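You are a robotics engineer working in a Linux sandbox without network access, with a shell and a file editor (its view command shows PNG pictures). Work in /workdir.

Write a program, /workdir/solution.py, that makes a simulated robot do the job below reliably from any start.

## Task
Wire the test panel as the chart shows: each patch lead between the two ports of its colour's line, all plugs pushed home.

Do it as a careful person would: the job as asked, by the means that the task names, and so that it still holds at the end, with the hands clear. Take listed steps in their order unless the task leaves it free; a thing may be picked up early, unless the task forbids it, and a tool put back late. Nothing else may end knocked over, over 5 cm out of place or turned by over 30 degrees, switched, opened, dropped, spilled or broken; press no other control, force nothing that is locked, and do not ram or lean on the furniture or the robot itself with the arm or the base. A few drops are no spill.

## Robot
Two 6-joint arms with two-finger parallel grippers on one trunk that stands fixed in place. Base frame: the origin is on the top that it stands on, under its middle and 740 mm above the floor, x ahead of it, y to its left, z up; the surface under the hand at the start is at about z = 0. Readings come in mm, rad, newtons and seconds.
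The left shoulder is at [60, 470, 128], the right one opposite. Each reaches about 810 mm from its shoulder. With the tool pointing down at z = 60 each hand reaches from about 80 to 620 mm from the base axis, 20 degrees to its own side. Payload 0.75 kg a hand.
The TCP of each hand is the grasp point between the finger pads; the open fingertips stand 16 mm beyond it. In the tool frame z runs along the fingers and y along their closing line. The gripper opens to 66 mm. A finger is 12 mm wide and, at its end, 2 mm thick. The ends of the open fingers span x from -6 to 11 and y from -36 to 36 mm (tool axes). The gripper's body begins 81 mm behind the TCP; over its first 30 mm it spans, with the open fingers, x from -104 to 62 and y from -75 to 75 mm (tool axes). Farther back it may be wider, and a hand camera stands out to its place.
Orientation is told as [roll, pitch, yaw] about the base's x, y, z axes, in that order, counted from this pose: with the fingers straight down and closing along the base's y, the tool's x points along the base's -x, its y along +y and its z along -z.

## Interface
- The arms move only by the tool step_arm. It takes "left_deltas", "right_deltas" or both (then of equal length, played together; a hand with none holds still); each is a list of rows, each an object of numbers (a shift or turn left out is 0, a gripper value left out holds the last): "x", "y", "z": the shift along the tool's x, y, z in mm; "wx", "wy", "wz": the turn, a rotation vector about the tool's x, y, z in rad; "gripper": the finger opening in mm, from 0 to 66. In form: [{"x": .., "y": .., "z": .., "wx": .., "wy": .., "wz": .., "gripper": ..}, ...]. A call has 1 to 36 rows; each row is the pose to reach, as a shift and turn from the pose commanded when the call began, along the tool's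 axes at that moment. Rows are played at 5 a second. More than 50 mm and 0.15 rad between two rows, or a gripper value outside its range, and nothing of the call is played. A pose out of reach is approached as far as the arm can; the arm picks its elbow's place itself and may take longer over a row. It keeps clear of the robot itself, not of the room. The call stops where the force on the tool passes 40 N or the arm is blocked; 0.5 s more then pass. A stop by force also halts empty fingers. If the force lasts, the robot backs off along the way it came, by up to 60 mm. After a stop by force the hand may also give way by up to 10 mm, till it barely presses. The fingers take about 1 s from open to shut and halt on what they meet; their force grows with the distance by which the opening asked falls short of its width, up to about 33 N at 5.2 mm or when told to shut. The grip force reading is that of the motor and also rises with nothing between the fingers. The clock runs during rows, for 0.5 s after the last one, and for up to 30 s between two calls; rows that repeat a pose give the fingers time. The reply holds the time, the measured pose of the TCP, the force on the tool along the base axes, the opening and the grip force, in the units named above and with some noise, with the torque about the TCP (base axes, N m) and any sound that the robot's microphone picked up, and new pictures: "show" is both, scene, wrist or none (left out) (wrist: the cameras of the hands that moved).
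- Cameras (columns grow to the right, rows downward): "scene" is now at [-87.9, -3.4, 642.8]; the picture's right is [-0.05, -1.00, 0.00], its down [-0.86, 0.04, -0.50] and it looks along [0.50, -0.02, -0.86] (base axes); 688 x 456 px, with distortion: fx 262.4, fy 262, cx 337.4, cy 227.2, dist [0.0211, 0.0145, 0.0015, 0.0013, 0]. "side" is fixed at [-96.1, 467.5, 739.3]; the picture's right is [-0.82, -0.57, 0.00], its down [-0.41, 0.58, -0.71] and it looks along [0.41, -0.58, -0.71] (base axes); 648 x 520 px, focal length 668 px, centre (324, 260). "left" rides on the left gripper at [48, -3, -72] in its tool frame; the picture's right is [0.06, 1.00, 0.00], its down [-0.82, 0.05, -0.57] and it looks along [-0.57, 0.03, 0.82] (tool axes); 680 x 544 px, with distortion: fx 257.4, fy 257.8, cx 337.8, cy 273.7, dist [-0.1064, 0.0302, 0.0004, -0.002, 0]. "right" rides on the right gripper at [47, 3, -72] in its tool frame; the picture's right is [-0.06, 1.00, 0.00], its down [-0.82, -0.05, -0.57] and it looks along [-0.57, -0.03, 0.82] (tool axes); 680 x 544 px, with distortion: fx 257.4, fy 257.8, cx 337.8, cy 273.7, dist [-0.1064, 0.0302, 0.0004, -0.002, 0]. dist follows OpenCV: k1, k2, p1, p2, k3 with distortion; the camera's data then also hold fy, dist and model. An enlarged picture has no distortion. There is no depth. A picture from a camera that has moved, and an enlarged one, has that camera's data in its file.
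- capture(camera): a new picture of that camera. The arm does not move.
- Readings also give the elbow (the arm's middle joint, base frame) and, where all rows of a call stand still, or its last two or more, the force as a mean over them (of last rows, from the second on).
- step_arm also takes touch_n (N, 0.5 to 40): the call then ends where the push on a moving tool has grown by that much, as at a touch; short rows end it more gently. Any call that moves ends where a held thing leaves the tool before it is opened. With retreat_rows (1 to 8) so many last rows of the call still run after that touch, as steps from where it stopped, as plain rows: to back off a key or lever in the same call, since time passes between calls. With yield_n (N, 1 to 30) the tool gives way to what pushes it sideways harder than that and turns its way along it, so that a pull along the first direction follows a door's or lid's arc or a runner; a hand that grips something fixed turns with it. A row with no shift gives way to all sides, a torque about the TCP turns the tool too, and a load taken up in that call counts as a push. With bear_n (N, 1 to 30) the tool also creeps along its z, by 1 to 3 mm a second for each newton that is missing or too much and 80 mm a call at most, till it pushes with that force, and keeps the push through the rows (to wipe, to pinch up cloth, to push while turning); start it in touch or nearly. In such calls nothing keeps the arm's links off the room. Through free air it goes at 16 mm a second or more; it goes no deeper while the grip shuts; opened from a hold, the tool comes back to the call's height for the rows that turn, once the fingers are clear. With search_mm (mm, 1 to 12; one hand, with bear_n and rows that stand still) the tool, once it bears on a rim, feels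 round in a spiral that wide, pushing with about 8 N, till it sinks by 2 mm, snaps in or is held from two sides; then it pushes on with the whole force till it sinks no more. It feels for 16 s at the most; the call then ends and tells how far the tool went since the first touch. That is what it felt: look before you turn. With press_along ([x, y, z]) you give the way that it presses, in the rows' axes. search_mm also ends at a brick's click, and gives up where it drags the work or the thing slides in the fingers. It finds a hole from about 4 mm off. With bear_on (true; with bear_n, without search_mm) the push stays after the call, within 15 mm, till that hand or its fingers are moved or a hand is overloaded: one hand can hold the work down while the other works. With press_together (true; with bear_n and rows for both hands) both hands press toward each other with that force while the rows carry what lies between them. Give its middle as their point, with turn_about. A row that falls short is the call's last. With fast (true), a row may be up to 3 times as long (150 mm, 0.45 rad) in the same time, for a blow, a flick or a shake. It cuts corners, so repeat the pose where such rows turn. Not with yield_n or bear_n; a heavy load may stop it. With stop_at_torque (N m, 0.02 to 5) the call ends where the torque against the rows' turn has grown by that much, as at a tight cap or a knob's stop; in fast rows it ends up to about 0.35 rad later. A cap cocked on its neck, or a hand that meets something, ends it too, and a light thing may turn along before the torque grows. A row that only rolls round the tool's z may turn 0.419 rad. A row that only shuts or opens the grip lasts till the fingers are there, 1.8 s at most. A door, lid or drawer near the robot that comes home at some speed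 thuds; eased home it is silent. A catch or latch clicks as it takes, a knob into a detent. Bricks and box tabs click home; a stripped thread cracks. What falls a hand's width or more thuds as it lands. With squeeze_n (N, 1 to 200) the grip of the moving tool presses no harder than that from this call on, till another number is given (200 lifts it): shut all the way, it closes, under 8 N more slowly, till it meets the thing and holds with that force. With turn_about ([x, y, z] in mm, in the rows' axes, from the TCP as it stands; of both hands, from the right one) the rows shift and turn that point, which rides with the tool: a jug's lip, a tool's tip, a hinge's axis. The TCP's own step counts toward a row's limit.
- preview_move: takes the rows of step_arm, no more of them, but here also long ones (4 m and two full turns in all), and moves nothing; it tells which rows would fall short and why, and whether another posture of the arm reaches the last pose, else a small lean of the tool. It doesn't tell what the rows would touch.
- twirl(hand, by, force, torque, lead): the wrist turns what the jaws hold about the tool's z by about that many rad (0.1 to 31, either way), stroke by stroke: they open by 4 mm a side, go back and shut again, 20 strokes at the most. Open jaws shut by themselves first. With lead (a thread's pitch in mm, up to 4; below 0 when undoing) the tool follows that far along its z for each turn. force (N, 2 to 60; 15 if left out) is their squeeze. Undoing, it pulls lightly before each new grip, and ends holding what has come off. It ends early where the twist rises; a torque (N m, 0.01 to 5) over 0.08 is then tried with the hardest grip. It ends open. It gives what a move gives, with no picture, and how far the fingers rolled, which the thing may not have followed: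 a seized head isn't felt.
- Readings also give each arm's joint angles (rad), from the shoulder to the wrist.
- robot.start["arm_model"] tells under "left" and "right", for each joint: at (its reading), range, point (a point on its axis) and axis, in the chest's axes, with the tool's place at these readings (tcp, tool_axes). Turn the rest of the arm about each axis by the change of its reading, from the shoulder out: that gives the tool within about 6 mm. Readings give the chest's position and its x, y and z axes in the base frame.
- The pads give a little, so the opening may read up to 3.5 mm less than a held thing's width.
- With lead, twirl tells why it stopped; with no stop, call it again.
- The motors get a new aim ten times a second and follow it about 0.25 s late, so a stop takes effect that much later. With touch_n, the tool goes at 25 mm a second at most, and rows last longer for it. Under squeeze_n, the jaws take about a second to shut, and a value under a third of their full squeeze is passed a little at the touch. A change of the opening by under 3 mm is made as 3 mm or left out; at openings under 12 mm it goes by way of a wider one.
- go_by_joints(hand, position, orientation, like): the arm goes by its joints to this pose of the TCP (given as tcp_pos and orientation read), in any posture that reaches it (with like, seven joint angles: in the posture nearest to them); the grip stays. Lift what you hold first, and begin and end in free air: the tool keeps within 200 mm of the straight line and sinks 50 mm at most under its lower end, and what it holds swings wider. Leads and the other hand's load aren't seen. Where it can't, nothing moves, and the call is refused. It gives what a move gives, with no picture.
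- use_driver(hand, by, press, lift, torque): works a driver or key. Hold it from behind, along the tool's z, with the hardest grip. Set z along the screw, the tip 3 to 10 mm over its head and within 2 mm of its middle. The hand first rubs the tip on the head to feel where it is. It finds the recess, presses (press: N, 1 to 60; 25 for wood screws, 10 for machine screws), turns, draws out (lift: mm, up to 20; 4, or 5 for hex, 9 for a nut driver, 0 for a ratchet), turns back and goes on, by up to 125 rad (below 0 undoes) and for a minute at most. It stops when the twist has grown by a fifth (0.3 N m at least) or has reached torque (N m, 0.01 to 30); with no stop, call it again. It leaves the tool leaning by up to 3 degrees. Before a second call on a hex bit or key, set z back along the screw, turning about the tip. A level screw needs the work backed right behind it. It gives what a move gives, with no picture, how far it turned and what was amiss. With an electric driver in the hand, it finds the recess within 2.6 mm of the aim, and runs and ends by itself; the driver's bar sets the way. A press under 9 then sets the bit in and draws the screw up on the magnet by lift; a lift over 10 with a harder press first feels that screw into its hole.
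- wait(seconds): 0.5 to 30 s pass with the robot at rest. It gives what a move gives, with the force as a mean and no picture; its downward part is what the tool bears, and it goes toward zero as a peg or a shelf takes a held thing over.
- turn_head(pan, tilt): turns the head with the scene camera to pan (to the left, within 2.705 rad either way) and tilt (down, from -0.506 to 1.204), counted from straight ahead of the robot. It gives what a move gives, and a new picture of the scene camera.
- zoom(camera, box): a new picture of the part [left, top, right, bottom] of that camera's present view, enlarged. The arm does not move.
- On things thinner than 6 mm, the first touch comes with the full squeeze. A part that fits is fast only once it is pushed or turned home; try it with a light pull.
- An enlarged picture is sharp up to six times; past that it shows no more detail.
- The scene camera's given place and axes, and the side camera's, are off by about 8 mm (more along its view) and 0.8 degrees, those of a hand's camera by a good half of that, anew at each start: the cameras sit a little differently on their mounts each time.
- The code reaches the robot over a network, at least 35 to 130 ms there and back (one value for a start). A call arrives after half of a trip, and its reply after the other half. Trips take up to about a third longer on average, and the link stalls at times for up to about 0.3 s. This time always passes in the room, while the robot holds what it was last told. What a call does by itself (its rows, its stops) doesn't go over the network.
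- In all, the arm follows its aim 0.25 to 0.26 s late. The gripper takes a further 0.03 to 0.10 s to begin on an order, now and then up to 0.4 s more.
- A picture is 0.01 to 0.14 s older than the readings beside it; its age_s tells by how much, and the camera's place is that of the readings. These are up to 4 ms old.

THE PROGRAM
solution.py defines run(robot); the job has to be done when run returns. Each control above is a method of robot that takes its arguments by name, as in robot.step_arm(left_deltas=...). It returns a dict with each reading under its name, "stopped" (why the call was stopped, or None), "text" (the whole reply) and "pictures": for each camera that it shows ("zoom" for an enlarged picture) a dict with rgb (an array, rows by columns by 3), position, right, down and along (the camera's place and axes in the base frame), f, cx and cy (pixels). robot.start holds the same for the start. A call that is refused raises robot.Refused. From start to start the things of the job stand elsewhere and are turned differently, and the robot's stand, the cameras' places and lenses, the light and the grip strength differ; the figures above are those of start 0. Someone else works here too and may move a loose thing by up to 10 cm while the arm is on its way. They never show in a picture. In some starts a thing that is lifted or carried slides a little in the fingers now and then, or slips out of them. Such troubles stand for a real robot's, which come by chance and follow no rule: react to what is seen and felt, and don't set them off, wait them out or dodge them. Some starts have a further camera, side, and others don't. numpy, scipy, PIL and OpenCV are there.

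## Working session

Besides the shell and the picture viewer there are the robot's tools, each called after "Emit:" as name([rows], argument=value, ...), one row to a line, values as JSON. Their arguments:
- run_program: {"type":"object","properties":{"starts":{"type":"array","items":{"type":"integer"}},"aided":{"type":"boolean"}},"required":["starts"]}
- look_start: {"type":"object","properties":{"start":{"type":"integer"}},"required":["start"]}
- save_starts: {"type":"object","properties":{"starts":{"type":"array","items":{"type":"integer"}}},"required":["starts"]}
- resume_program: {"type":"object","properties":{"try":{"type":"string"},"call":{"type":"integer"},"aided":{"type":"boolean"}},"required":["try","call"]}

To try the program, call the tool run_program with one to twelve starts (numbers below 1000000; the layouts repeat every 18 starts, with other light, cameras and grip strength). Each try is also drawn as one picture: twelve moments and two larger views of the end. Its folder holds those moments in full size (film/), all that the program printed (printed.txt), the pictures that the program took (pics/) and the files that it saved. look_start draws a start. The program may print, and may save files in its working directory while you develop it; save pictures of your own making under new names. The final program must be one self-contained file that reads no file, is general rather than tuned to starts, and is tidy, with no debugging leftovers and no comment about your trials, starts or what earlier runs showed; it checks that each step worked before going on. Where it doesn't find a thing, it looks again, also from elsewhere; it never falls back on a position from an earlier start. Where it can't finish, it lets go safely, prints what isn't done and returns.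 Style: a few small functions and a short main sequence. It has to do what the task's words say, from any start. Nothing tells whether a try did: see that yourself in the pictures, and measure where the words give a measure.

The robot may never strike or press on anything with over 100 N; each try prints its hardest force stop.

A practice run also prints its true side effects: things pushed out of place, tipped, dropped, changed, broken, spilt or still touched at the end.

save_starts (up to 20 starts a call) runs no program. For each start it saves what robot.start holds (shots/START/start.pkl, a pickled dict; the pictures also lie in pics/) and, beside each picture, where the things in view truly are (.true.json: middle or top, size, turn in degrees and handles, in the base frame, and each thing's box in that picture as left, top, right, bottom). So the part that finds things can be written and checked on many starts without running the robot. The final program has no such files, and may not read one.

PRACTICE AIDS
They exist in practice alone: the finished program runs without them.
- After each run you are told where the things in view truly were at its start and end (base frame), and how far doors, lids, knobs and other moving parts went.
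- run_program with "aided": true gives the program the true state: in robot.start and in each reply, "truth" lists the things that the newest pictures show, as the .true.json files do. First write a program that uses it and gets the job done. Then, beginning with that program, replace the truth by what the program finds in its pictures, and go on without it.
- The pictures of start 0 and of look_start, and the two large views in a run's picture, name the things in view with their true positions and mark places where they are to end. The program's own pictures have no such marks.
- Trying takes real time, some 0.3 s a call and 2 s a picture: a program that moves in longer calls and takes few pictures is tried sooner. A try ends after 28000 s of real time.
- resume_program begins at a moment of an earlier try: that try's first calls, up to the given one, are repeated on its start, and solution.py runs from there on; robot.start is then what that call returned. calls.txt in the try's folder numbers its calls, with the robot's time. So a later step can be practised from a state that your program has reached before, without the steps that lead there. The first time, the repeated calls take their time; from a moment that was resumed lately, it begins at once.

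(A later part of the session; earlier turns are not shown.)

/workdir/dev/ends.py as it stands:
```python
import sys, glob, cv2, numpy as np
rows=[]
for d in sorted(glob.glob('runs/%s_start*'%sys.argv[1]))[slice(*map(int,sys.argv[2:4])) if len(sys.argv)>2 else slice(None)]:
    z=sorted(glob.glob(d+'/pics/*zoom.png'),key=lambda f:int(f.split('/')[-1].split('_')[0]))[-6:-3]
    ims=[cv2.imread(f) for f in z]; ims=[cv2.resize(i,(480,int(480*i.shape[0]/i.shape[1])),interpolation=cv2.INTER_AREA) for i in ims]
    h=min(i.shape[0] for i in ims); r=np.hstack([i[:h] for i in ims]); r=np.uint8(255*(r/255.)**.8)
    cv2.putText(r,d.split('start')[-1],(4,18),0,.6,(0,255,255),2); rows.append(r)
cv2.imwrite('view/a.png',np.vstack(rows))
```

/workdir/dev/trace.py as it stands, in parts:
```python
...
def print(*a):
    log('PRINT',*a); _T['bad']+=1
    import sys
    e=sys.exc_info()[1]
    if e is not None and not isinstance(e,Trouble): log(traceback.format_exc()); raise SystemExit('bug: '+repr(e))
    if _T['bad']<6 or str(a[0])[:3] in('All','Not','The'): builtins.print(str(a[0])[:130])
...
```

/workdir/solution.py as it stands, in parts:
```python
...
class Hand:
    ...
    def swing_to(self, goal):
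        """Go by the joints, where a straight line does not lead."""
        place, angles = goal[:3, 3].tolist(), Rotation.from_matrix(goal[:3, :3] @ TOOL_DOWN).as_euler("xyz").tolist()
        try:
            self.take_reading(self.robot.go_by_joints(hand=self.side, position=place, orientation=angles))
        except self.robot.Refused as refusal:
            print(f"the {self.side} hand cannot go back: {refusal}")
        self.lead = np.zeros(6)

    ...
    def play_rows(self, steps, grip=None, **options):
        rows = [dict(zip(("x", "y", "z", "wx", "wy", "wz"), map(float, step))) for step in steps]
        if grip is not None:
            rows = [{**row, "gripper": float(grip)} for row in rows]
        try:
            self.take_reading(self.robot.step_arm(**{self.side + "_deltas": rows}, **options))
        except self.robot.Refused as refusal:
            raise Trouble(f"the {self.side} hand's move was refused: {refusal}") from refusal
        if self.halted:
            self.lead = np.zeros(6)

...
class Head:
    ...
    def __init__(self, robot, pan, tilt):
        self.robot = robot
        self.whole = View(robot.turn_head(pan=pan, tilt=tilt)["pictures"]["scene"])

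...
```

Emit:
run_program(starts=[122,123,124,125,1026,2017,3008,4017])

```text
start 122: the program ran to its end; ended at 933 s after 779 calls; force stops 0; side effects: none; picture: runs/033_start122/film.png
truly, at the start (base frame, mm): red patch lead middle [241.0, 11.0, 3.0]; red panel plug middle [338.0, 34.0, 7.0], turned -91.0 degrees; red panel plug middle [337.0, -14.0, 7.0], turned -91.0 degrees; yellow patch lead middle [245.0, 287.0, 4.0]; yellow panel plug middle [344.0, 328.0, 6.0], turned -75.0 degrees; yellow panel plug middle [337.0, 272.0, 7.0], turned -82.0 degrees; green patch lead middle [294.0, 88.0, 3.0]; green panel plug middle [390.0, 111.0, 7.0], turned -90.0 degrees; green panel plug middle [390.0, 63.0, 7.0], turned -90.0 degrees; blue patch lead middle [272.0, -238.0, 3.0]; blue panel plug middle [352.0, -179.0, 7.0], turned -68.0 degrees; blue panel plug middle [370.0, -224.0, 7.0], turned -68.0 degrees; white patch lead middle [276.0, 225.0, 3.0]; white panel plug middle [375.0, 219.0, 7.0], turned -108.0 degrees; white panel plug middle [361.0, 173.0, 7.0], turned -107.0 degrees; black patch lead middle [278.0, -71.0, 3.0]
truly, at the end (base frame, mm): red patch lead middle [330.0, 203.0, 19.0]; red panel plug middle [422.0, 229.0, 42.0], turned -88.0 degrees; red panel plug middle [423.0, 183.0, 42.0], turned -88.0 degrees; yellow patch lead middle [337.0, 68.0, 22.0]; yellow panel plug middle [424.0, 139.0, 42.0], turned -88.0 degrees; yellow panel plug middle [428.0, 3.0, 42.0], turned -89.0 degrees; green patch lead middle [349.0, -135.0, 27.0]; green panel plug middle [430.0, -41.0, 42.0], turned -88.0 degrees; green panel plug middle [435.0, -221.0, 42.0], turned -89.0 degrees; blue patch lead middle [339.0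, -159.0, 22.0]; blue panel plug middle [432.0, -131.0, 42.0], turned -88.0 degrees; blue panel plug middle [434.0, -177.0, 42.0], turned -88.0 degrees; white patch lead middle [341.0, -24.0, 22.0]; white panel plug middle [427.0, 49.0, 42.0], turned -88.0 degrees; white panel plug middle [431.0, -87.0, 42.0], turned -89.0 degrees; black patch lead middle [340.0, 180.0, 25.0]
All twelve plugs are home.

start 123: the program ran to its end; ended at 965 s after 796 calls; force stops 0; side effects: none; picture: runs/033_start123/film.png
truly, at the start (base frame, mm): red patch lead middle [208.0, -43.0, 3.0]; red panel plug middle [304.0, -18.0, 7.0], turned -89.0 degrees; red panel plug middle [305.0, -66.0, 7.0], turned -89.0 degrees; yellow patch lead middle [214.0, 220.0, 3.0]; yellow panel plug middle [309.0, 252.0, 7.0], turned -85.0 degrees; yellow panel plug middle [313.0, 204.0, 7.0], turned -85.0 degrees; green patch lead middle [193.0, 22.0, 3.0]; green panel plug middle [283.0, 63.0, 7.0], turned -79.0 degrees; green panel plug middle [292.0, 16.0, 7.0], turned -79.0 degrees; blue patch lead middle [232.0, -233.0, 3.0]; blue panel plug middle [331.0, -220.0, 7.0], turned -97.0 degrees; blue panel plug middle [325.0, -268.0, 7.0], turned -97.0 degrees; white patch lead middle [222.0, 141.0, 3.0]; white panel plug middle [320.0, 156.0, 7.0], turned -95.0 degrees; white panel plug middle [316.0, 108.0, 7.0], turned -95.0 degrees; black patch lead middle [195.0, -136.0, 3.0]
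truly, at the end (base frame, mm): red patch lead middle [281.0, 149.0, 20.0]; red panel plug middle [373.0, 176.0, 42.0], turned -88.0 degrees; red panel plug middle [374.0, 130.0, 42.0], turned -88.0 degrees; yellow patch lead middle [289.0, 14.0, 22.0]; yellow panel plug middle [376.0, 86.0, 42.0], turned -88.0 degrees; yellow panel plug middle [381.0, -49.0, 42.0], turned -88.0 degrees; green patch lead middle [302.0, -188.0, 27.0]; green panel plug middle [382.0, -94.0, 42.0], turned -88.0 degrees; green panel plug middle [389.0, -273.0, 42.0], turned -88.0 degrees; blue patch lead middle [293.0, -212.0, 22.0]; blue panel plug middle [386.0, -183.0, 42.0], turned -88.0 degrees; blue panel plug middle [387.0, -229.0, 42.0], turned -88.0 degrees; white patch lead middle [293.0, -76.0, 22.0]; white panel plug middle [379.0, -4.0, 42.0], turned -88.0 degrees; white panel plug middle [384.0, -139.0, 42.0], turned -88.0 degrees; black patch lead middle [291.0, 127.0, 25.0]
All twelve plugs are home.

start 124: the program ran to its end; ended at 976 s after 788 calls; force stops 0; side effects: none; picture: runs/033_start124/film.png
truly, at the start (base frame, mm): red patch lead middle [201.0, -11.0, 3.0]; red panel plug middle [299.0, 8.0, 7.0], turned -93.0 degrees; red panel plug middle [297.0, -40.0, 7.0], turned -93.0 degrees; yellow patch lead middle [196.0, 294.0, 3.0]; yellow panel plug middle [295.0, 295.0, 7.0], turned -103.0 degrees; yellow panel plug middle [284.0, 249.0, 7.0], turned -103.0 degrees; green patch lead middle [246.0, 68.0, 3.0]; green panel plug middle [339.0, 100.0, 7.0], turned -85.0 degrees; green panel plug middle [344.0, 52.0, 7.0], turned -85.0 degrees; blue patch lead middle [231.0, -216.0, 3.0]; blue panel plug middle [330.0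, -215.0, 7.0], turned -104.0 degrees; blue panel plug middle [319.0, -262.0, 7.0], turned -104.0 degrees; white patch lead middle [203.0, 198.0, 3.0]; white panel plug middle [301.0, 190.0, 7.0], turned -109.0 degrees; white panel plug middle [286.0, 144.0, 7.0], turned -109.0 degrees; black patch lead middle [221.0, -143.0, 3.0]
truly, at the end (base frame, mm): red patch lead middle [288.0, 222.0, 20.0]; red panel plug middle [381.0, 247.0, 42.0], turned -90.0 degrees; red panel plug middle [381.0, 201.0, 42.0], turned -90.0 degrees; yellow patch lead middle [291.0, 88.0, 22.0]; yellow panel plug middle [380.0, 157.0, 42.0], turned -90.0 degrees; yellow panel plug middle [380.0, 21.0, 42.0], turned -90.0 degrees; green patch lead middle [296.0, -115.0, 27.0]; green panel plug middle [380.0, -23.0, 42.0], turned -90.0 degrees; green panel plug middle [380.0, -203.0, 42.0], turned -90.0 degrees; blue patch lead middle [286.0, -138.0, 22.0]; blue panel plug middle [380.0, -113.0, 42.0], turned -90.0 degrees; blue panel plug middle [380.0, -159.0, 42.0], turned -90.0 degrees; white patch lead middle [292.0, -3.0, 22.0]; white panel plug middle [380.0, 67.0, 42.0], turned -90.0 degrees; white panel plug middle [380.0, -69.0, 42.0], turned -90.0 degrees; black patch lead middle [298.0, 201.0, 25.0]
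All twelve plugs are home.

start 125: the program ran to its end; ended at 994 s after 778 calls; force stops 0; side effects: none; picture: runs/033_start125/film.png
truly, at the start (base frame, mm): red patch lead middle [211.0, -51.0, 3.0]; red panel plug middle [310.0, -42.0, 7.0], turned -98.0 degrees; red panel plug middle [303.0, -89.0, 7.0], turned -98.0 degrees; yellow patch lead middle [166.0, 233.0, 3.0]; yellow panel plug middle [264.0, 251.0, 7.0], turned -93.0 degrees; yellow panel plug middle [261.0, 203.0, 7.0], turned -93.0 degrees; green patch lead middle [246.0, 33.0, 3.0]; green panel plug middle [343.0, 52.0, 7.0], turned -93.0 degrees; green panel plug middle [341.0, 4.0, 7.0], turned -93.0 degrees; blue patch lead middle [365.0, -346.0, 3.0]; blue panel plug middle [440.0, -288.0, 7.0], turned -58.0 degrees; blue panel plug middle [466.0, -328.0, 7.0], turned -58.0 degrees; white patch lead middle [233.0, 112.0, 3.0]; white panel plug middle [319.0, 162.0, 7.0], turned -73.0 degrees; white panel plug middle [332.0, 116.0, 7.0], turned -73.0 degrees; black patch lead middle [202.0, -188.0, 3.0]
truly, at the end (base frame, mm): red patch lead middle [292.0, 209.0, 20.0]; red panel plug middle [385.0, 230.0, 42.0], turned -91.0 degrees; red panel plug middle [384.0, 184.0, 42.0], turned -91.0 degrees; yellow patch lead middle [292.0, 73.0, 22.0]; yellow panel plug middle [383.0, 140.0, 42.0], turned -91.0 degrees; yellow panel plug middle [380.0, 4.0, 42.0], turned -92.0 degrees; green patch lead middle [293.0, -130.0, 27.0]; green panel plug middle [379.0, -40.0, 42.0], turned -91.0 degrees; green panel plug middle [374.0, -220.0, 42.0], turned -92.0 degrees; blue patch lead middle [283.0, -141.0, 22.0]; blue panel plug middle [376.0, -130.0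, 42.0], turned -92.0 degrees; blue panel plug middle [375.0, -176.0, 42.0], turned -91.0 degrees; white patch lead middle [290.0, -18.0, 22.0]; white panel plug middle [381.0, 50.0, 42.0], turned -91.0 degrees; white panel plug middle [377.0, -86.0, 42.0], turned -92.0 degrees; black patch lead middle [301.0, 186.0, 25.0]
All twelve plugs are home.

start 1026: the program ran to its end; ended at 973 s after 807 calls; force stops 0; side effects: none; picture: runs/033_start1026/film.png
truly, at the start (base frame, mm): red patch lead middle [216.0, -22.0, 4.0]; red panel plug middle [316.0, -25.0, 6.0], turned -101.0 degrees; red panel plug middle [301.0, -69.0, 7.0], turned -106.0 degrees; yellow patch lead middle [141.0, 160.0, 3.0]; yellow panel plug middle [237.0, 188.0, 7.0], turned -88.0 degrees; yellow panel plug middle [239.0, 139.0, 7.0], turned -89.0 degrees; green patch lead middle [218.0, 36.0, 4.0]; green panel plug middle [313.0, 68.0, 6.0], turned -82.0 degrees; green panel plug middle [315.0, 24.0, 7.0], turned -86.0 degrees; blue patch lead middle [314.0, -284.0, 3.0]; blue panel plug middle [413.0, -282.0, 7.0], turned -103.0 degrees; blue panel plug middle [403.0, -329.0, 7.0], turned -103.0 degrees; white patch lead middle [231.0, 120.0, 3.0]; white panel plug middle [326.0, 150.0, 7.0], turned -87.0 degrees; white panel plug middle [329.0, 102.0, 7.0], turned -86.0 degrees; black patch lead middle [224.0, -145.0, 3.0]
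truly, at the end (base frame, mm): red patch lead middle [280.0, 197.0, 20.0]; red panel plug middle [372.0, 226.0, 42.0], turned -89.0 degrees; red panel plug middle [372.0, 180.0, 42.0], turned -89.0 degrees; yellow patch lead middle [286.0, 64.0, 21.0]; yellow panel plug middle [373.0, 136.0, 42.0], turned -89.0 degrees; yellow panel plug middle [376.0, 0.0, 42.0], turned -89.0 degrees; green patch lead middle [294.0, -137.0, 32.0]; green panel plug middle [377.0, -44.0, 42.0], turned -89.0 degrees; green panel plug middle [381.0, -224.0, 42.0], turned -89.0 degrees; blue patch lead middle [286.0, -156.0, 26.0]; blue panel plug middle [380.0, -180.0, 42.0], turned 101.0 degrees; blue panel plug middle [379.0, -134.0, 42.0], turned 91.0 degrees; white patch lead middle [288.0, -27.0, 25.0]; white panel plug middle [375.0, 46.0, 42.0], turned -89.0 degrees; white panel plug middle [378.0, -90.0, 42.0], turned -89.0 degrees; black patch lead middle [290.0, 178.0, 25.0]
All twelve plugs are home.

start 2017: the program ran to its end; ended at 940 s after 784 calls; force stops 0; side effects: none; picture: runs/033_start2017/film.png
truly, at the start (base frame, mm): red patch lead middle [300.0, -46.0, 3.0]; red panel plug middle [397.0, -24.0, 7.0], turned -91.0 degrees; red panel plug middle [396.0, -72.0, 7.0], turned -91.0 degrees; yellow patch lead middle [216.0, 211.0, 3.0]; yellow panel plug middle [314.0, 227.0, 7.0], turned -94.0 degrees; yellow panel plug middle [310.0, 179.0, 7.0], turned -94.0 degrees; green patch lead middle [267.0, 19.0, 3.0]; green panel plug middle [359.0, 56.0, 7.0], turned -82.0 degrees; green panel plug middle [366.0, 8.0, 7.0], turned -82.0 degrees; blue patch lead middle [218.0, -245.0, 3.0]; blue panel plug middle [309.0,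 -205.0, 7.0], turned -80.0 degrees; blue panel plug middle [317.0, -252.0, 7.0], turned -80.0 degrees; white patch lead middle [272.0, 122.0, 3.0]; white panel plug middle [369.0, 141.0, 7.0], turned -93.0 degrees; white panel plug middle [367.0, 93.0, 7.0], turned -93.0 degrees; black patch lead middle [222.0, -70.0, 4.0]
truly, at the end (base frame, mm): red patch lead middle [335.0, 163.0, 20.0]; red panel plug middle [427.0, 189.0, 42.0], turned -89.0 degrees; red panel plug middle [428.0, 143.0, 42.0], turned -89.0 degrees; yellow patch lead middle [341.0, 28.0, 22.0]; yellow panel plug middle [429.0, 99.0, 42.0], turned -89.0 degrees; yellow panel plug middle [431.0, -37.0, 42.0], turned -89.0 degrees; green patch lead middle [350.0, -174.0, 27.0]; green panel plug middle [432.0, -81.0, 42.0], turned -89.0 degrees; green panel plug middle [435.0, -261.0, 42.0], turned -89.0 degrees; blue patch lead middle [340.0, -197.0, 22.0]; blue panel plug middle [433.0, -171.0, 42.0], turned -89.0 degrees; blue panel plug middle [434.0, -217.0, 42.0], turned -89.0 degrees; white patch lead middle [343.0, -62.0, 22.0]; white panel plug middle [430.0, 9.0, 42.0], turned -89.0 degrees; white panel plug middle [433.0, -127.0, 42.0], turned -89.0 degrees; black patch lead middle [345.0, 141.0, 26.0]
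All twelve plugs are home.

start 3008: the program ran to its end; ended at 1015 s after 790 calls; force stops 0; side effects: none; picture: runs/033_start3008/film.png
truly, at the start (base frame, mm): red patch lead middle [261.0, -4.0, 3.0]; red panel plug middle [358.0, 19.0, 7.0], turned -91.0 degrees; red panel plug middle [357.0, -29.0, 7.0], turned -91.0 degrees; yellow patch lead middle [217.0, 148.0, 4.0]; yellow panel plug middle [311.0, 181.0, 6.0], turned -84.0 degrees; yellow panel plug middle [316.0, 133.0, 6.0], turned -84.0 degrees; green patch lead middle [293.0, 82.0, 3.0]; green panel plug middle [391.0, 99.0, 7.0], turned -94.0 degrees; green panel plug middle [388.0, 51.0, 7.0], turned -94.0 degrees; blue patch lead middle [203.0, -215.0, 3.0]; blue panel plug middle [290.0, -165.0, 7.0], turned -74.0 degrees; blue panel plug middle [303.0, -211.0, 7.0], turned -74.0 degrees; white patch lead middle [292.0, 179.0, 3.0]; white panel plug middle [384.0, 216.0, 7.0], turned -81.0 degrees; white panel plug middle [391.0, 169.0, 7.0], turned -81.0 degrees; black patch lead middle [237.0, -89.0, 3.0]
truly, at the end (base frame, mm): red patch lead middle [341.0, 220.0, 20.0]; red panel plug middle [434.0, 244.0, 42.0], turned -91.0 degrees; red panel plug middle [433.0, 198.0, 42.0], turned -91.0 degrees; yellow patch lead middle [341.0, 86.0, 22.0]; yellow panel plug middle [432.0, 154.0, 42.0], turned -91.0 degrees; yellow panel plug middle [429.0, 19.0, 42.0], turned -91.0 degrees; green patch lead middle [342.0, -115.0, 27.0]; green panel plug middle [428.0, -26.0, 42.0], turned -91.0 degrees; green panel plug middle [423.0, -205.0, 42.0], turned -92.0 degrees; blue patch lead middle [331.0, -138.0, 22.0]; blue panel plug middle [426.0, -115.0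, 42.0], turned -91.0 degrees; blue panel plug middle [424.0, -161.0, 42.0], turned -91.0 degrees; white patch lead middle [339.0, -3.0, 22.0]; white panel plug middle [430.0, 64.0, 42.0], turned -91.0 degrees; white panel plug middle [426.0, -71.0, 42.0], turned -92.0 degrees; black patch lead middle [350.0, 200.0, 25.0]
All twelve plugs are home.

start 4017: the program ran to its end; ended at 984 s after 778 calls; force stops 0; side effects: none; picture: runs/033_start4017/film.png
truly, at the start (base frame, mm): red patch lead middle [223.0, 27.0, 4.0]; red panel plug middle [322.0, 12.0, 7.0], turned -113.0 degrees; red panel plug middle [303.0, -32.0, 7.0], turned -113.0 degrees; yellow patch lead middle [233.0, 307.0, 3.0]; yellow panel plug middle [329.0, 331.0, 7.0], turned -90.0 degrees; yellow panel plug middle [329.0, 283.0, 7.0], turned -90.0 degrees; green patch lead middle [217.0, 66.0, 3.0]; green panel plug middle [308.0, 105.0, 7.0], turned -81.0 degrees; green panel plug middle [316.0, 57.0, 7.0], turned -82.0 degrees; blue patch lead middle [211.0, -167.0, 3.0]; blue panel plug middle [310.0, -158.0, 7.0], turned -99.0 degrees; blue panel plug middle [303.0, -205.0, 7.0], turned -99.0 degrees; white patch lead middle [201.0, 204.0, 3.0]; white panel plug middle [299.0, 193.0, 7.0], turned -110.0 degrees; white panel plug middle [283.0, 148.0, 7.0], turned -110.0 degrees; black patch lead middle [231.0, -103.0, 3.0]
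truly, at the end (base frame, mm): red patch lead middle [282.0, 217.0, 19.0]; red panel plug middle [373.0, 243.0, 42.0], turned -89.0 degrees; red panel plug middle [374.0, 197.0, 42.0], turned -89.0 degrees; yellow patch lead middle [286.0, 83.0, 22.0]; yellow panel plug middle [375.0, 153.0, 42.0], turned -89.0 degrees; yellow panel plug middle [376.0, 17.0, 42.0], turned -89.0 degrees; green patch lead middle [297.0, -115.0, 38.0]; green panel plug middle [377.0, -27.0, 42.0], turned -89.0 degrees; green panel plug middle [379.0, -207.0, 42.0], turned 90.0 degrees; blue patch lead middle [284.0, -144.0, 23.0]; blue panel plug middle [378.0, -117.0, 42.0], turned -89.0 degrees; blue panel plug middle [378.0, -163.0, 42.0], turned -89.0 degrees; white patch lead middle [288.0, -9.0, 22.0]; white panel plug middle [376.0, 63.0, 42.0], turned -89.0 degrees; white panel plug middle [377.0, -73.0, 42.0], turned -90.0 degrees; black patch lead middle [291.0, 195.0, 25.0]
All twelve plugs are home.
```

```bash
cd /workdir && sed -i 's/(480,int(480\*i.shape\[0\]\/i.shape\[1\])),interpolation=cv2.INTER_AREA) for i in ims\]/(420,int(420*i.shape[0]\/i.shape[1])),interpolation=cv2.INTER_AREA)[45:195] for i in ims]/' dev/ends.py && python dev/ends.py 033
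```

```text
(no output)
```

View /workdir/view/a.png

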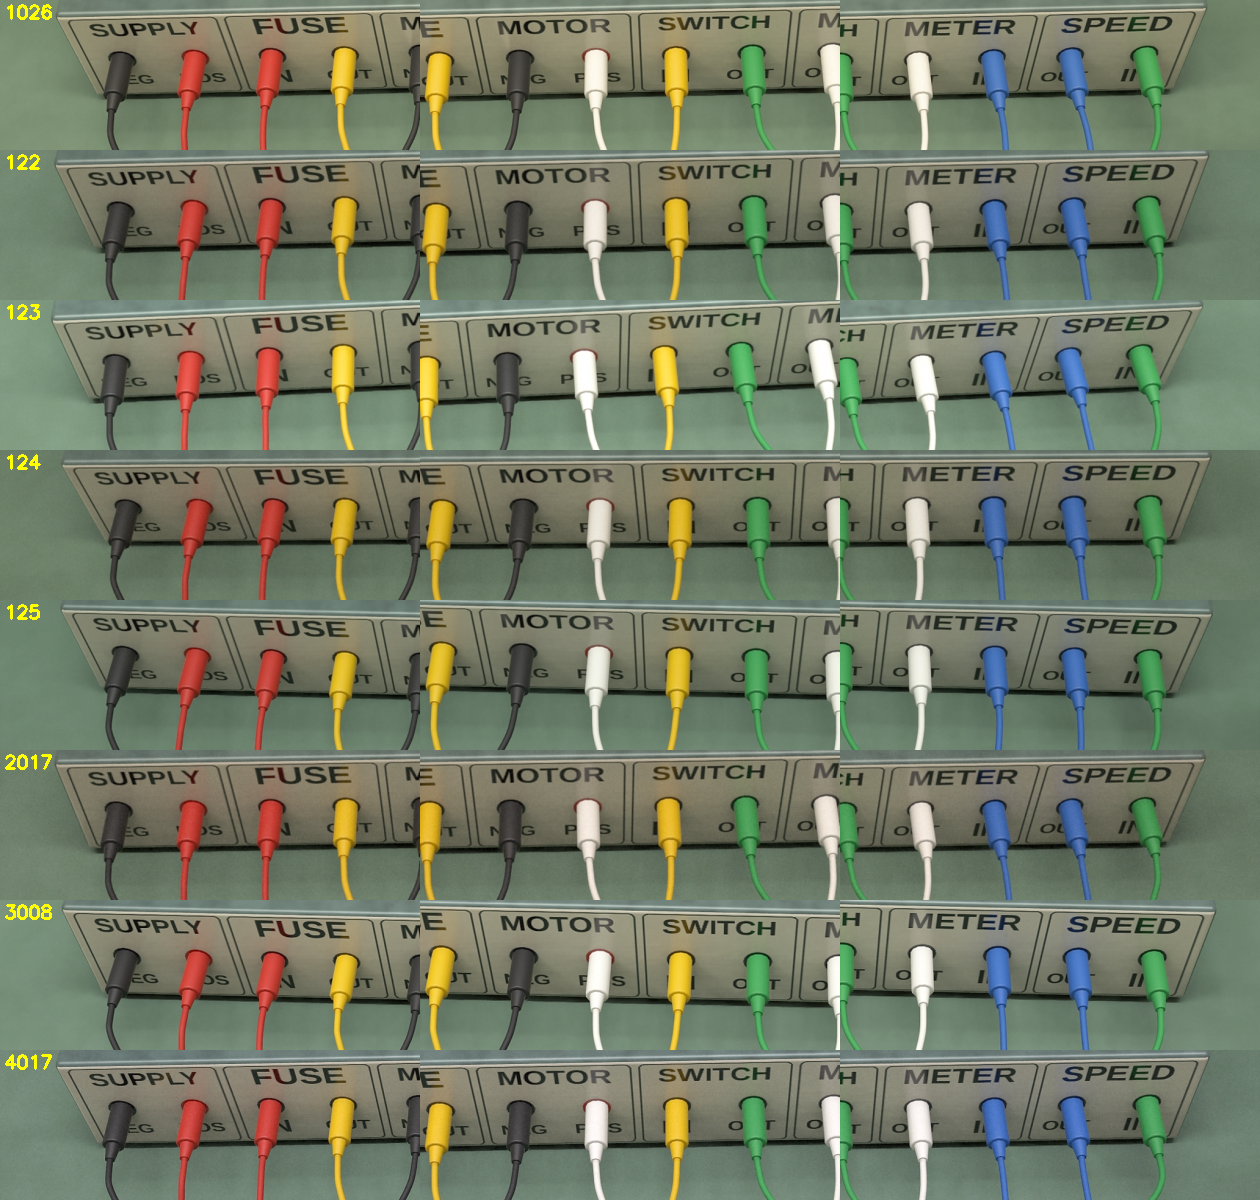

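Emit:
run_program(starts=[9004,9005,9006,9007,9008])

```text
start 9004: the program ran to its end; ended at 979 s after 794 calls; force stops 0; side effects: none; picture: runs/034_start9004/film.png
truly, at the start (base frame, mm): red patch lead middle [206.0, -30.0, 3.0]; red panel plug middle [306.0, -35.0, 7.0], turned -107.0 degrees; red panel plug middle [292.0, -81.0, 7.0], turned -107.0 degrees; yellow patch lead middle [201.0, 261.0, 3.0]; yellow panel plug middle [298.0, 281.0, 7.0], turned -92.0 degrees; yellow panel plug middle [297.0, 233.0, 7.0], turned -92.0 degrees; green patch lead middle [224.0, 65.0, 3.0]; green panel plug middle [323.0, 58.0, 7.0], turned -108.0 degrees; green panel plug middle [308.0, 13.0, 7.0], turned -108.0 degrees; blue patch lead middle [247.0, -291.0, 3.0]; blue panel plug middle [332.0, -240.0, 7.0], turned -73.0 degrees; blue panel plug middle [346.0, -286.0, 7.0], turned -73.0 degrees; white patch lead middle [203.0, 176.0, 3.0]; white panel plug middle [302.0, 176.0, 7.0], turned -104.0 degrees; white panel plug middle [291.0, 130.0, 7.0], turned -104.0 degrees; black patch lead middle [189.0, -163.0, 3.0]
truly, at the end (base frame, mm): red patch lead middle [296.0, 168.0, 20.0]; red panel plug middle [388.0, 193.0, 42.0], turned -90.0 degrees; red panel plug middle [388.0, 147.0, 42.0], turned -90.0 degrees; yellow patch lead middle [299.0, 34.0, 22.0]; yellow panel plug middle [388.0, 103.0, 42.0], turned -90.0 degrees; yellow panel plug middle [388.0, -33.0, 42.0], turned -90.0 degrees; green patch lead middle [305.0, -169.0, 27.0]; green panel plug middle [388.0, -77.0, 42.0], turned -90.0 degrees; green panel plug middle [388.0, -257.0, 42.0], turned -90.0 degrees; blue patch lead middle [295.0, -191.0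, 22.0]; blue panel plug middle [388.0, -167.0, 42.0], turned -90.0 degrees; blue panel plug middle [388.0, -213.0, 42.0], turned -90.0 degrees; white patch lead middle [300.0, -56.0, 22.0]; white panel plug middle [388.0, 13.0, 42.0], turned -90.0 degrees; white panel plug middle [388.0, -123.0, 42.0], turned -90.0 degrees; black patch lead middle [305.0, 146.0, 25.0]
All twelve plugs are home.

start 9005: the program ran to its end; ended at 972 s after 785 calls; force stops 0; side effects: none; picture: runs/034_start9005/film.png
truly, at the start (base frame, mm): red patch lead middle [272.0, -17.0, 3.0]; red panel plug middle [362.0, 25.0, 7.0], turned -79.0 degrees; red panel plug middle [371.0, -22.0, 7.0], turned -79.0 degrees; yellow patch lead middle [299.0, 331.0, 3.0]; yellow panel plug middle [399.0, 328.0, 7.0], turned -105.0 degrees; yellow panel plug middle [386.0, 282.0, 7.0], turned -105.0 degrees; green patch lead middle [288.0, 82.0, 3.0]; green panel plug middle [378.0, 123.0, 7.0], turned -79.0 degrees; green panel plug middle [387.0, 76.0, 7.0], turned -79.0 degrees; blue patch lead middle [284.0, -246.0, 3.0]; blue panel plug middle [364.0, -186.0, 7.0], turned -67.0 degrees; blue panel plug middle [382.0, -231.0, 7.0], turned -67.0 degrees; white patch lead middle [192.0, 147.0, 3.0]; white panel plug middle [291.0, 141.0, 7.0], turned -107.0 degrees; white panel plug middle [277.0, 95.0, 7.0], turned -107.0 degrees; black patch lead middle [201.0, -43.0, 4.0]
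truly, at the end (base frame, mm): red patch lead middle [334.0, 201.0, 20.0]; red panel plug middle [426.0, 218.0, 42.0], turned -91.0 degrees; red panel plug middle [426.0, 172.0, 42.0], turned -91.0 degrees; yellow patch lead middle [335.0, 60.0, 22.0]; yellow panel plug middle [425.0, 128.0, 42.0], turned -91.0 degrees; yellow panel plug middle [423.0, -8.0, 42.0], turned -91.0 degrees; green patch lead middle [338.0, -142.0, 27.0]; green panel plug middle [423.0, -52.0, 42.0], turned -91.0 degrees; green panel plug middle [420.0, -232.0, 42.0], turned -91.0 degrees; blue patch lead middle [327.0, -166.0, 22.0]; blue panel plug middle [422.0, -142.0, 42.0], turned -91.0 degrees; blue panel plug middle [421.0, -188.0, 42.0], turned -91.0 degrees; white patch lead middle [335.0, -30.0, 21.0]; white panel plug middle [424.0, 38.0, 42.0], turned -91.0 degrees; white panel plug middle [422.0, -98.0, 42.0], turned -91.0 degrees; black patch lead middle [350.0, 174.0, 31.0]
All twelve plugs are home.

start 9006: the program ran to its end; ended at 948 s after 806 calls; force stops 0; side effects: none; picture: runs/034_start9006/film.png
truly, at the start (base frame, mm): red patch lead middle [278.0, 63.0, 3.0]; red panel plug middle [377.0, 73.0, 7.0], turned -98.0 degrees; red panel plug middle [370.0, 26.0, 7.0], turned -98.0 degrees; yellow patch lead middle [274.0, 370.0, 3.0]; yellow panel plug middle [370.0, 345.0, 7.0], turned -119.0 degrees; yellow panel plug middle [347.0, 303.0, 7.0], turned -119.0 degrees; green patch lead middle [262.0, 163.0, 3.0]; green panel plug middle [361.0, 166.0, 7.0], turned -102.0 degrees; green panel plug middle [351.0, 119.0, 7.0], turned -102.0 degrees; blue patch lead middle [282.0, -167.0, 3.0]; blue panel plug middle [378.0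, -138.0, 7.0], turned -87.0 degrees; blue panel plug middle [380.0, -186.0, 7.0], turned -87.0 degrees; white patch lead middle [286.0, 232.0, 3.0]; white panel plug middle [381.0, 261.0, 7.0], turned -87.0 degrees; white panel plug middle [384.0, 213.0, 7.0], turned -87.0 degrees; black patch lead middle [233.0, -21.0, 3.0]
truly, at the end (base frame, mm): red patch lead middle [345.0, 265.0, 20.0]; red panel plug middle [437.0, 293.0, 42.0], turned -90.0 degrees; red panel plug middle [437.0, 247.0, 42.0], turned -90.0 degrees; yellow patch lead middle [348.0, 134.0, 22.0]; yellow panel plug middle [437.0, 203.0, 42.0], turned -90.0 degrees; yellow panel plug middle [438.0, 67.0, 42.0], turned -90.0 degrees; green patch lead middle [355.0, -69.0, 27.0]; green panel plug middle [438.0, 23.0, 42.0], turned -89.0 degrees; green panel plug middle [439.0, -156.0, 42.0], turned -90.0 degrees; blue patch lead middle [345.0, -94.0, 22.0]; blue panel plug middle [438.0, -67.0, 42.0], turned -90.0 degrees; blue panel plug middle [439.0, -113.0, 42.0], turned -90.0 degrees; white patch lead middle [349.0, 43.0, 22.0]; white panel plug middle [438.0, 113.0, 42.0], turned -90.0 degrees; white panel plug middle [438.0, -22.0, 42.0], turned -90.0 degrees; black patch lead middle [354.0, 246.0, 25.0]
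All twelve plugs are home.

start 9007: the program ran to its end; ended at 953 s after 803 calls; force stops 0; side effects: none; picture: runs/034_start9007/film.png
truly, at the start (base frame, mm): red patch lead middle [233.0, -29.0, 5.0]; red panel plug middle [336.0, -40.0, 7.0], turned -111.0 degrees; red panel plug middle [313.0, -83.0, 6.0], turned -109.0 degrees; yellow patch lead middle [218.0, 215.0, 3.0]; yellow panel plug middle [310.0, 251.0, 7.0], turned -82.0 degrees; yellow panel plug middle [317.0, 204.0, 7.0], turned -82.0 degrees; green patch lead middle [244.0, -11.0, 4.0]; green panel plug middle [316.0, 56.0, 6.0], turned -62.0 degrees; green panel plug middle [341.0, 15.0, 6.0], turned -59.0 degrees; blue patch lead middle [177.0, -256.0, 3.0]; blue panel plug middle [268.0, -215.0, 7.0], turned -80.0 degrees; blue panel plug middle [276.0, -262.0, 7.0], turned -80.0 degrees; white patch lead middle [199.0, 119.0, 3.0]; white panel plug middle [294.0, 148.0, 7.0], turned -87.0 degrees; white panel plug middle [296.0, 101.0, 7.0], turned -86.0 degrees; black patch lead middle [206.0, -137.0, 3.0]
truly, at the end (base frame, mm): red patch lead middle [296.0, 171.0, 20.0]; red panel plug middle [388.0, 193.0, 42.0], turned -90.0 degrees; red panel plug middle [388.0, 147.0, 42.0], turned -90.0 degrees; yellow patch lead middle [299.0, 34.0, 22.0]; yellow panel plug middle [388.0, 103.0, 42.0], turned -90.0 degrees; yellow panel plug middle [388.0, -33.0, 42.0], turned -90.0 degrees; green patch lead middle [305.0, -169.0, 27.0]; green panel plug middle [388.0, -77.0, 42.0], turned -90.0 degrees; green panel plug middle [388.0, -257.0, 42.0], turned -90.0 degrees; blue patch lead middle [295.0, -189.0, 22.0]; blue panel plug middle [388.0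, -167.0, 42.0], turned -90.0 degrees; blue panel plug middle [388.0, -213.0, 42.0], turned -90.0 degrees; white patch lead middle [299.0, -57.0, 22.0]; white panel plug middle [388.0, 13.0, 42.0], turned -90.0 degrees; white panel plug middle [388.0, -123.0, 42.0], turned -90.0 degrees; black patch lead middle [305.0, 146.0, 26.0]
All twelve plugs are home.

start 9008: the program ran to its end; ended at 1024 s after 801 calls; force stops 0; side effects: none; picture: runs/034_start9008/film.png
truly, at the start (base frame, mm): red patch lead middle [198.0, -30.0, 3.0]; red panel plug middle [297.0, -18.0, 7.0], turned -97.0 degrees; red panel plug middle [291.0, -66.0, 7.0], turned -97.0 degrees; yellow patch lead middle [250.0, 251.0, 3.0]; yellow panel plug middle [349.0, 242.0, 7.0], turned -109.0 degrees; yellow panel plug middle [333.0, 196.0, 7.0], turned -109.0 degrees; green patch lead middle [244.0, 55.0, 3.0]; green panel plug middle [342.0, 72.0, 7.0], turned -94.0 degrees; green panel plug middle [339.0, 24.0, 7.0], turned -94.0 degrees; blue patch lead middle [187.0, -291.0, 3.0]; blue panel plug middle [276.0, -246.0, 7.0], turned -78.0 degrees; blue panel plug middle [286.0, -293.0, 7.0], turned -78.0 degrees; white patch lead middle [233.0, 141.0, 3.0]; white panel plug middle [332.0, 154.0, 7.0], turned -96.0 degrees; white panel plug middle [326.0, 106.0, 7.0], turned -96.0 degrees; black patch lead middle [199.0, -139.0, 3.0]
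truly, at the end (base frame, mm): red patch lead middle [292.0, 147.0, 20.0]; red panel plug middle [384.0, 169.0, 42.0], turned -91.0 degrees; red panel plug middle [384.0, 123.0, 42.0], turned -91.0 degrees; yellow patch lead middle [293.0, 11.0, 22.0]; yellow panel plug middle [383.0, 79.0, 42.0], turned -90.0 degrees; yellow panel plug middle [382.0, -57.0, 42.0], turned -91.0 degrees; green patch lead middle [297.0, -192.0, 26.0]; green panel plug middle [381.0, -101.0, 42.0], turned -90.0 degrees; green panel plug middle [380.0, -281.0, 42.0], turned -91.0 degrees; blue patch lead middle [287.0, -216.0, 22.0]; blue panel plug middle [381.0, -191.0, 42.0], turned -91.0 degrees; blue panel plug middle [380.0, -237.0, 42.0], turned -91.0 degrees; white patch lead middle [293.0, -80.0, 22.0]; white panel plug middle [382.0, -11.0, 42.0], turned -91.0 degrees; white panel plug middle [381.0, -147.0, 42.0], turned -91.0 degrees; black patch lead middle [301.0, 123.0, 25.0]
All twelve plugs are home.
```

Emit:
run_program(starts=[720009,720010,720011,720012,720013])

```text
start 720009: the program ran to its end; ended at 1012 s after 838 calls; force stops 0; side effects: none; picture: runs/035_start720009/film.png
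truly, at the start (base frame, mm): red patch lead middle [196.0, -74.0, 3.0]; red panel plug middle [286.0, -29.0, 7.0], turned -78.0 degrees; red panel plug middle [296.0, -76.0, 7.0], turned -78.0 degrees; yellow patch lead middle [223.0, 192.0, 3.0]; yellow panel plug middle [297.0, 259.0, 7.0], turned -61.0 degrees; yellow panel plug middle [319.0, 217.0, 7.0], turned -61.0 degrees; green patch lead middle [249.0, 32.0, 3.0]; green panel plug middle [343.0, 62.0, 7.0], turned -86.0 degrees; green panel plug middle [347.0, 15.0, 7.0], turned -86.0 degrees; blue patch lead middle [243.0, -285.0, 3.0]; blue panel plug middle [331.0, -238.0, 7.0], turned -76.0 degrees; blue panel plug middle [342.0, -285.0, 7.0], turned -76.0 degrees; white patch lead middle [181.0, 118.0, 3.0]; white panel plug middle [275.0, 149.0, 7.0], turned -86.0 degrees; white panel plug middle [279.0, 101.0, 7.0], turned -86.0 degrees; black patch lead middle [252.0, -174.0, 3.0]
truly, at the end (base frame, mm): red patch lead middle [291.0, 173.0, 20.0]; red panel plug middle [383.0, 199.0, 42.0], turned -90.0 degrees; red panel plug middle [384.0, 153.0, 42.0], turned -90.0 degrees; yellow patch lead middle [295.0, 39.0, 22.0]; yellow panel plug middle [384.0, 109.0, 42.0], turned -89.0 degrees; yellow panel plug middle [385.0, -27.0, 42.0], turned -90.0 degrees; green patch lead middle [302.0, -164.0, 26.0]; green panel plug middle [385.0, -71.0, 42.0], turned -89.0 degrees; green panel plug middle [386.0, -251.0, 42.0], turned -90.0 degrees; blue patch lead middle [292.0, -187.0, 22.0]; blue panel plug middle [386.0, -161.0, 42.0], turned -90.0 degrees; blue panel plug middle [386.0, -207.0, 42.0], turned -90.0 degrees; white patch lead middle [296.0, -52.0, 22.0]; white panel plug middle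 [384.0, 19.0, 42.0], turned -90.0 degrees; white panel plug middle [385.0, -117.0, 42.0], turned -90.0 degrees; black patch lead middle [300.0, 151.0, 26.0]
All twelve plugs are home.

start 720010: the program ran to its end; ended at 1066 s after 832 calls; force stops 0; side effects: none; picture: runs/035_start720010/film.png
truly, at the start (base frame, mm): red patch lead middle [286.0, -78.0, 3.0]; red panel plug middle [380.0, -46.0, 7.0], turned -85.0 degrees; red panel plug middle [384.0, -94.0, 7.0], turned -85.0 degrees; yellow patch lead middle [234.0, 283.0, 3.0]; yellow panel plug middle [327.0, 248.0, 7.0], turned -124.0 degrees; yellow panel plug middle [300.0, 208.0, 7.0], turned -124.0 degrees; green patch lead middle [288.0, 15.0, 3.0]; green panel plug middle [373.0, 67.0, 7.0], turned -72.0 degrees; green panel plug middle [387.0, 21.0, 7.0], turned -72.0 degrees; blue patch lead middle [240.0, -236.0, 3.0]; blue panel plug middle [335.0, -206.0, 7.0], turned -86.0 degrees; blue panel plug middle [338.0, -254.0, 7.0], turned -86.0 degrees; white patch lead middle [281.0, 136.0, 3.0]; white panel plug middle [374.0, 170.0, 7.0], turned -84.0 degrees; white panel plug middle [379.0, 122.0, 7.0], turned -84.0 degrees; black patch lead middle [294.0, -151.0, 3.0]
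truly, at the end (base frame, mm): red patch lead middle [343.0, 175.0, 20.0]; red panel plug middle [435.0, 197.0, 42.0], turned -92.0 degrees; red panel plug middle [434.0, 151.0, 42.0], turned -91.0 degrees; yellow patch lead middle [342.0, 39.0, 23.0]; yellow panel plug middle [433.0, 107.0, 42.0], turned -91.0 degrees; yellow panel plug middle [430.0, -29.0, 42.0], turned -92.0 degrees; green patch lead middle [341.0, -158.0, 37.0]; green panel plug middle [428.0, -73.0, 42.0], turned -91.0 degrees; green panel plug middle [424.0, -253.0, 42.0], turned -92.0 degrees; blue patch lead middle [340.0, -167.0, 31.0]; blue panel plug middle [426.0, -163.0, 42.0], turned -92.0 degrees; blue panel plug middle [425.0, -209.0, 42.0], turned -91.0 degrees; white patch lead middle [339.0, -51.0, 29.0]; white panel plug middle [431.0, 17.0, 42.0], turned -91.0 degrees; white panel plug middle [427.0, -119.0, 42.0], turned -92.0 degrees; black patch lead middle [351.0, 152.0, 25.0]
All twelve plugs are home.

start 720011: the program ran to its end; ended at 1008 s after 833 calls; force stops 0; side effects: none; picture: runs/035_start720011/film.png
truly, at the start (base frame, mm): red patch lead middle [277.0, -96.0, 3.0]; red panel plug middle [355.0, -31.0, 7.0], turned -64.0 degrees; red panel plug middle [374.0, -76.0, 7.0], turned -64.0 degrees; yellow patch lead middle [239.0, 245.0, 3.0]; yellow panel plug middle [338.0, 243.0, 7.0], turned -105.0 degrees; yellow panel plug middle [326.0, 197.0, 7.0], turned -105.0 degrees; green patch lead middle [249.0, 30.0, 3.0]; green panel plug middle [341.0, 67.0, 7.0], turned -81.0 degrees; green panel plug middle [348.0, 20.0, 7.0], turned -81.0 degrees; blue patch lead middle [230.0, -232.0, 3.0]; blue panel plug middle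 [329.0, -239.0, 7.0], turned -108.0 degrees; blue panel plug middle [315.0, -284.0, 7.0], turned -108.0 degrees; white patch lead middle [260.0, 139.0, 3.0]; white panel plug middle [357.0, 158.0, 7.0], turned -93.0 degrees; white panel plug middle [355.0, 111.0, 7.0], turned -93.0 degrees; black patch lead middle [227.0, -150.0, 4.0]
truly, at the end (base frame, mm): red patch lead middle [339.0, 165.0, 20.0]; red panel plug middle [431.0, 189.0, 42.0], turned -90.0 degrees; red panel plug middle [431.0, 143.0, 42.0], turned -90.0 degrees; yellow patch lead middle [341.0, 30.0, 22.0]; yellow panel plug middle [431.0, 99.0, 42.0], turned -90.0 degrees; yellow panel plug middle [430.0, -37.0, 42.0], turned -90.0 degrees; green patch lead middle [346.0, -173.0, 27.0]; green panel plug middle [430.0, -81.0, 42.0], turned -90.0 degrees; green panel plug middle [430.0, -261.0, 42.0], turned -90.0 degrees; blue patch lead middle [336.0, -196.0, 22.0]; blue panel plug middle [430.0, -171.0, 42.0], turned -90.0 degrees; blue panel plug middle [430.0, -217.0, 42.0], turned -90.0 degrees; white patch lead middle [341.0, -61.0, 22.0]; white panel plug middle [430.0, 9.0, 42.0], turned -90.0 degrees; white panel plug middle [430.0, -127.0, 42.0], turned -90.0 degrees; black patch lead middle [348.0, 143.0, 25.0]
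All twelve plugs are home.

start 720012: the program ran to its end; ended at 1008 s after 814 calls; force stops 0; side effects: none; picture: runs/035_start720012/film.png
truly, at the start (base frame, mm): red patch lead middle [228.0, -67.0, 3.0]; red panel plug middle [324.0, -38.0, 7.0], turned -87.0 degrees; red panel plug middle [326.0, -86.0, 7.0], turned -87.0 degrees; yellow patch lead middle [249.0, 253.0, 3.0]; yellow panel plug middle [348.0, 249.0, 7.0], turned -106.0 degrees; yellow panel plug middle [335.0, 203.0, 7.0], turned -106.0 degrees; green patch lead middle [214.0, 69.0, 3.0]; green panel plug middle [313.0, 65.0, 7.0], turned -106.0 degrees; green panel plug middle [299.0, 19.0, 7.0], turned -106.0 degrees; blue patch lead middle [214.0, -234.0, 4.0]; blue panel plug middle [308.0, -237.0, 6.0], turned -108.0 degrees; blue panel plug middle [306.0, -283.0, 7.0], turned -106.0 degrees; white patch lead middle [244.0, 140.0, 3.0]; white panel plug middle [343.0, 151.0, 7.0], turned -97.0 degrees; white panel plug middle [337.0, 104.0, 7.0], turned -97.0 degrees; black patch lead middle [205.0, -173.0, 4.0]
truly, at the end (base frame, mm): red patch lead middle [300.0, 172.0, 19.0]; red panel plug middle [393.0, 194.0, 42.0], turned -91.0 degrees; red panel plug middle [392.0, 148.0, 42.0], turned -90.0 degrees; yellow patch lead middle [302.0, 36.0, 22.0]; yellow panel plug middle [392.0, 104.0, 42.0], turned -90.0 degrees; yellow panel plug middle [391.0, -32.0, 42.0], turned -91.0 degrees; green patch lead middle [306.0, -167.0, 26.0]; green panel plug middle [390.0, -76.0, 42.0], turned -90.0 degrees; green panel plug middle [388.0, -256.0, 42.0], turned -91.0 degrees; blue patch lead middle [295.0, -191.0, 22.0]; blue panel plug middle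 [389.0, -166.0, 42.0], turned -91.0 degrees; blue panel plug middle [389.0, -212.0, 42.0], turned -91.0 degrees; white patch lead middle [302.0, -55.0, 22.0]; white panel plug middle [391.0, 14.0, 42.0], turned -90.0 degrees; white panel plug middle [390.0, -122.0, 42.0], turned -91.0 degrees; black patch lead middle [310.0, 148.0, 25.0]
All twelve plugs are home.

start 720013: the program ran to its end; ended at 952 s after 782 calls; force stops 0; side effects: none; picture: runs/035_start720013/film.png
truly, at the start (base frame, mm): red patch lead middle [291.0, -55.0, 3.0]; red panel plug middle [388.0, -35.0, 7.0], turned -92.0 degrees; red panel plug middle [387.0, -83.0, 7.0], turned -92.0 degrees; yellow patch lead middle [293.0, 314.0, 3.0]; yellow panel plug middle [390.0, 295.0, 7.0], turned -115.0 degrees; yellow panel plug middle [370.0, 251.0, 7.0], turned -115.0 degrees; green patch lead middle [293.0, 31.0, 3.0]; green panel plug middle [388.0, 60.0, 7.0], turned -87.0 degrees; green panel plug middle [390.0, 12.0, 7.0], turned -87.0 degrees; blue patch lead middle [260.0, -279.0, 3.0]; blue panel plug middle [350.0, -237.0, 7.0], turned -79.0 degrees; blue panel plug middle [359.0, -284.0, 7.0], turned -79.0 degrees; white patch lead middle [255.0, 132.0, 3.0]; white panel plug middle [351.0, 155.0, 7.0], turned -91.0 degrees; white panel plug middle [351.0, 107.0, 7.0], turned -91.0 degrees; black patch lead middle [235.0, -174.0, 3.0]
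truly, at the end (base frame, mm): red patch lead middle [330.0, 189.0, 20.0]; red panel plug middle [423.0, 215.0, 42.0], turned -90.0 degrees; red panel plug middle [422.0, 169.0, 42.0], turned -90.0 degrees; yellow patch lead middle [333.0, 57.0, 22.0]; yellow panel plug middle [422.0, 125.0, 42.0], turned -90.0 degrees; yellow panel plug middle [421.0, -11.0, 42.0], turned -91.0 degrees; green patch lead middle [337.0, -146.0, 27.0]; green panel plug middle [421.0, -55.0, 42.0], turned -90.0 degrees; green panel plug middle [420.0, -235.0, 42.0], turned -91.0 degrees; blue patch lead middle [327.0, -170.0, 22.0]; blue panel plug middle [421.0, -145.0, 42.0], turned -90.0 degrees; blue panel plug middle [421.0, -191.0, 42.0], turned -90.0 degrees; white patch lead middle [333.0, -35.0, 22.0]; white panel plug middle [422.0, 35.0, 42.0], turned -90.0 degrees; white panel plug middle [421.0, -101.0, 42.0], turned -91.0 degrees; black patch lead middle [340.0, 169.0, 25.0]
All twelve plugs are home.
```

```bash
cd /workdir && python dev/ends.py '03[45]' && python - <<'EOF'
import glob,re,hashlib
ab={'step_arm':'s','zoom':'z','capture':'c','wait':'W','turn_head':'T','go_by_joints':'J'}
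want=hashlib.md5(open('solution.py','rb').read()).hexdigest()
for d in sorted(glob.glob('runs/03[345]_start*')):
    seq=''.join(ab[l.split()[3]] for l in open(d+'/calls.txt').read().strip().split('\n'))
    steps=[m.group() for m in re.finditer(r'.*?z{4,}',seq)][3:]
    print(d[5:],'same file',hashlib.md5(open(d+'/solution.py','rb').read()).hexdigest()==want,'line-ups',len(re.findall('sczscsczscsc',seq)),'moves',len(steps),'parks',seq.count('W'),'relays',sum('W' not in s and 'sczscsczscsc' not in s for s in steps),repr(open(d+'/printed.txt').read()))
EOF
```

```text
033_start1026 same file True line-ups 12 moves 17 parks 3 relays 2 'All twelve plugs are home.\n'
033_start122 same file True line-ups 13 moves 15 parks 2 relays 1 'All twelve plugs are home.\n'
033_start123 same file True line-ups 12 moves 17 parks 2 relays 3 'All twelve plugs are home.\n'
033_start124 same file True line-ups 12 moves 16 parks 2 relays 2 'All twelve plugs are home.\n'
033_start125 same file True line-ups 12 moves 16 parks 2 relays 2 'All twelve plugs are home.\n'
033_start2017 same file True line-ups 12 moves 16 parks 2 relays 2 'All twelve plugs are home.\n'
033_start3008 same file True line-ups 12 moves 16 parks 3 relays 1 'All twelve plugs are home.\n'
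033_start4017 same file True line-ups 13 moves 15 parks 2 relays 1 'All twelve plugs are home.\n'
034_start9004 same file True line-ups 12 moves 17 parks 2 relays 3 'All twelve plugs are home.\n'
034_start9005 same file True line-ups 12 moves 16 parks 3 relays 1 'All twelve plugs are home.\n'
034_start9006 same file True line-ups 13 moves 16 parks 2 relays 2 'All twelve plugs are home.\n'
034_start9007 same file True line-ups 12 moves 17 parks 2 relays 3 'All twelve plugs are home.\n'
034_start9008 same file True line-ups 12 moves 17 parks 2 relays 3 'All twelve plugs are home.\n'
035_start720009 same file True line-ups 12 moves 18 parks 2 relays 4 'All twelve plugs are home.\n'
035_start720010 same file True line-ups 12 moves 18 parks 2 relays 4 'All twelve plugs are home.\n'
035_start720011 same file True line-ups 13 moves 17 parks 2 relays 3 'All twelve plugs are home.\n'
035_start720012 same file True line-ups 12 moves 17 parks 2 relays 3 'All twelve plugs are home.\n'
035_start720013 same file True line-ups 12 moves 16 parks 2 relays 2 'All twelve plugs are home.\n'
```

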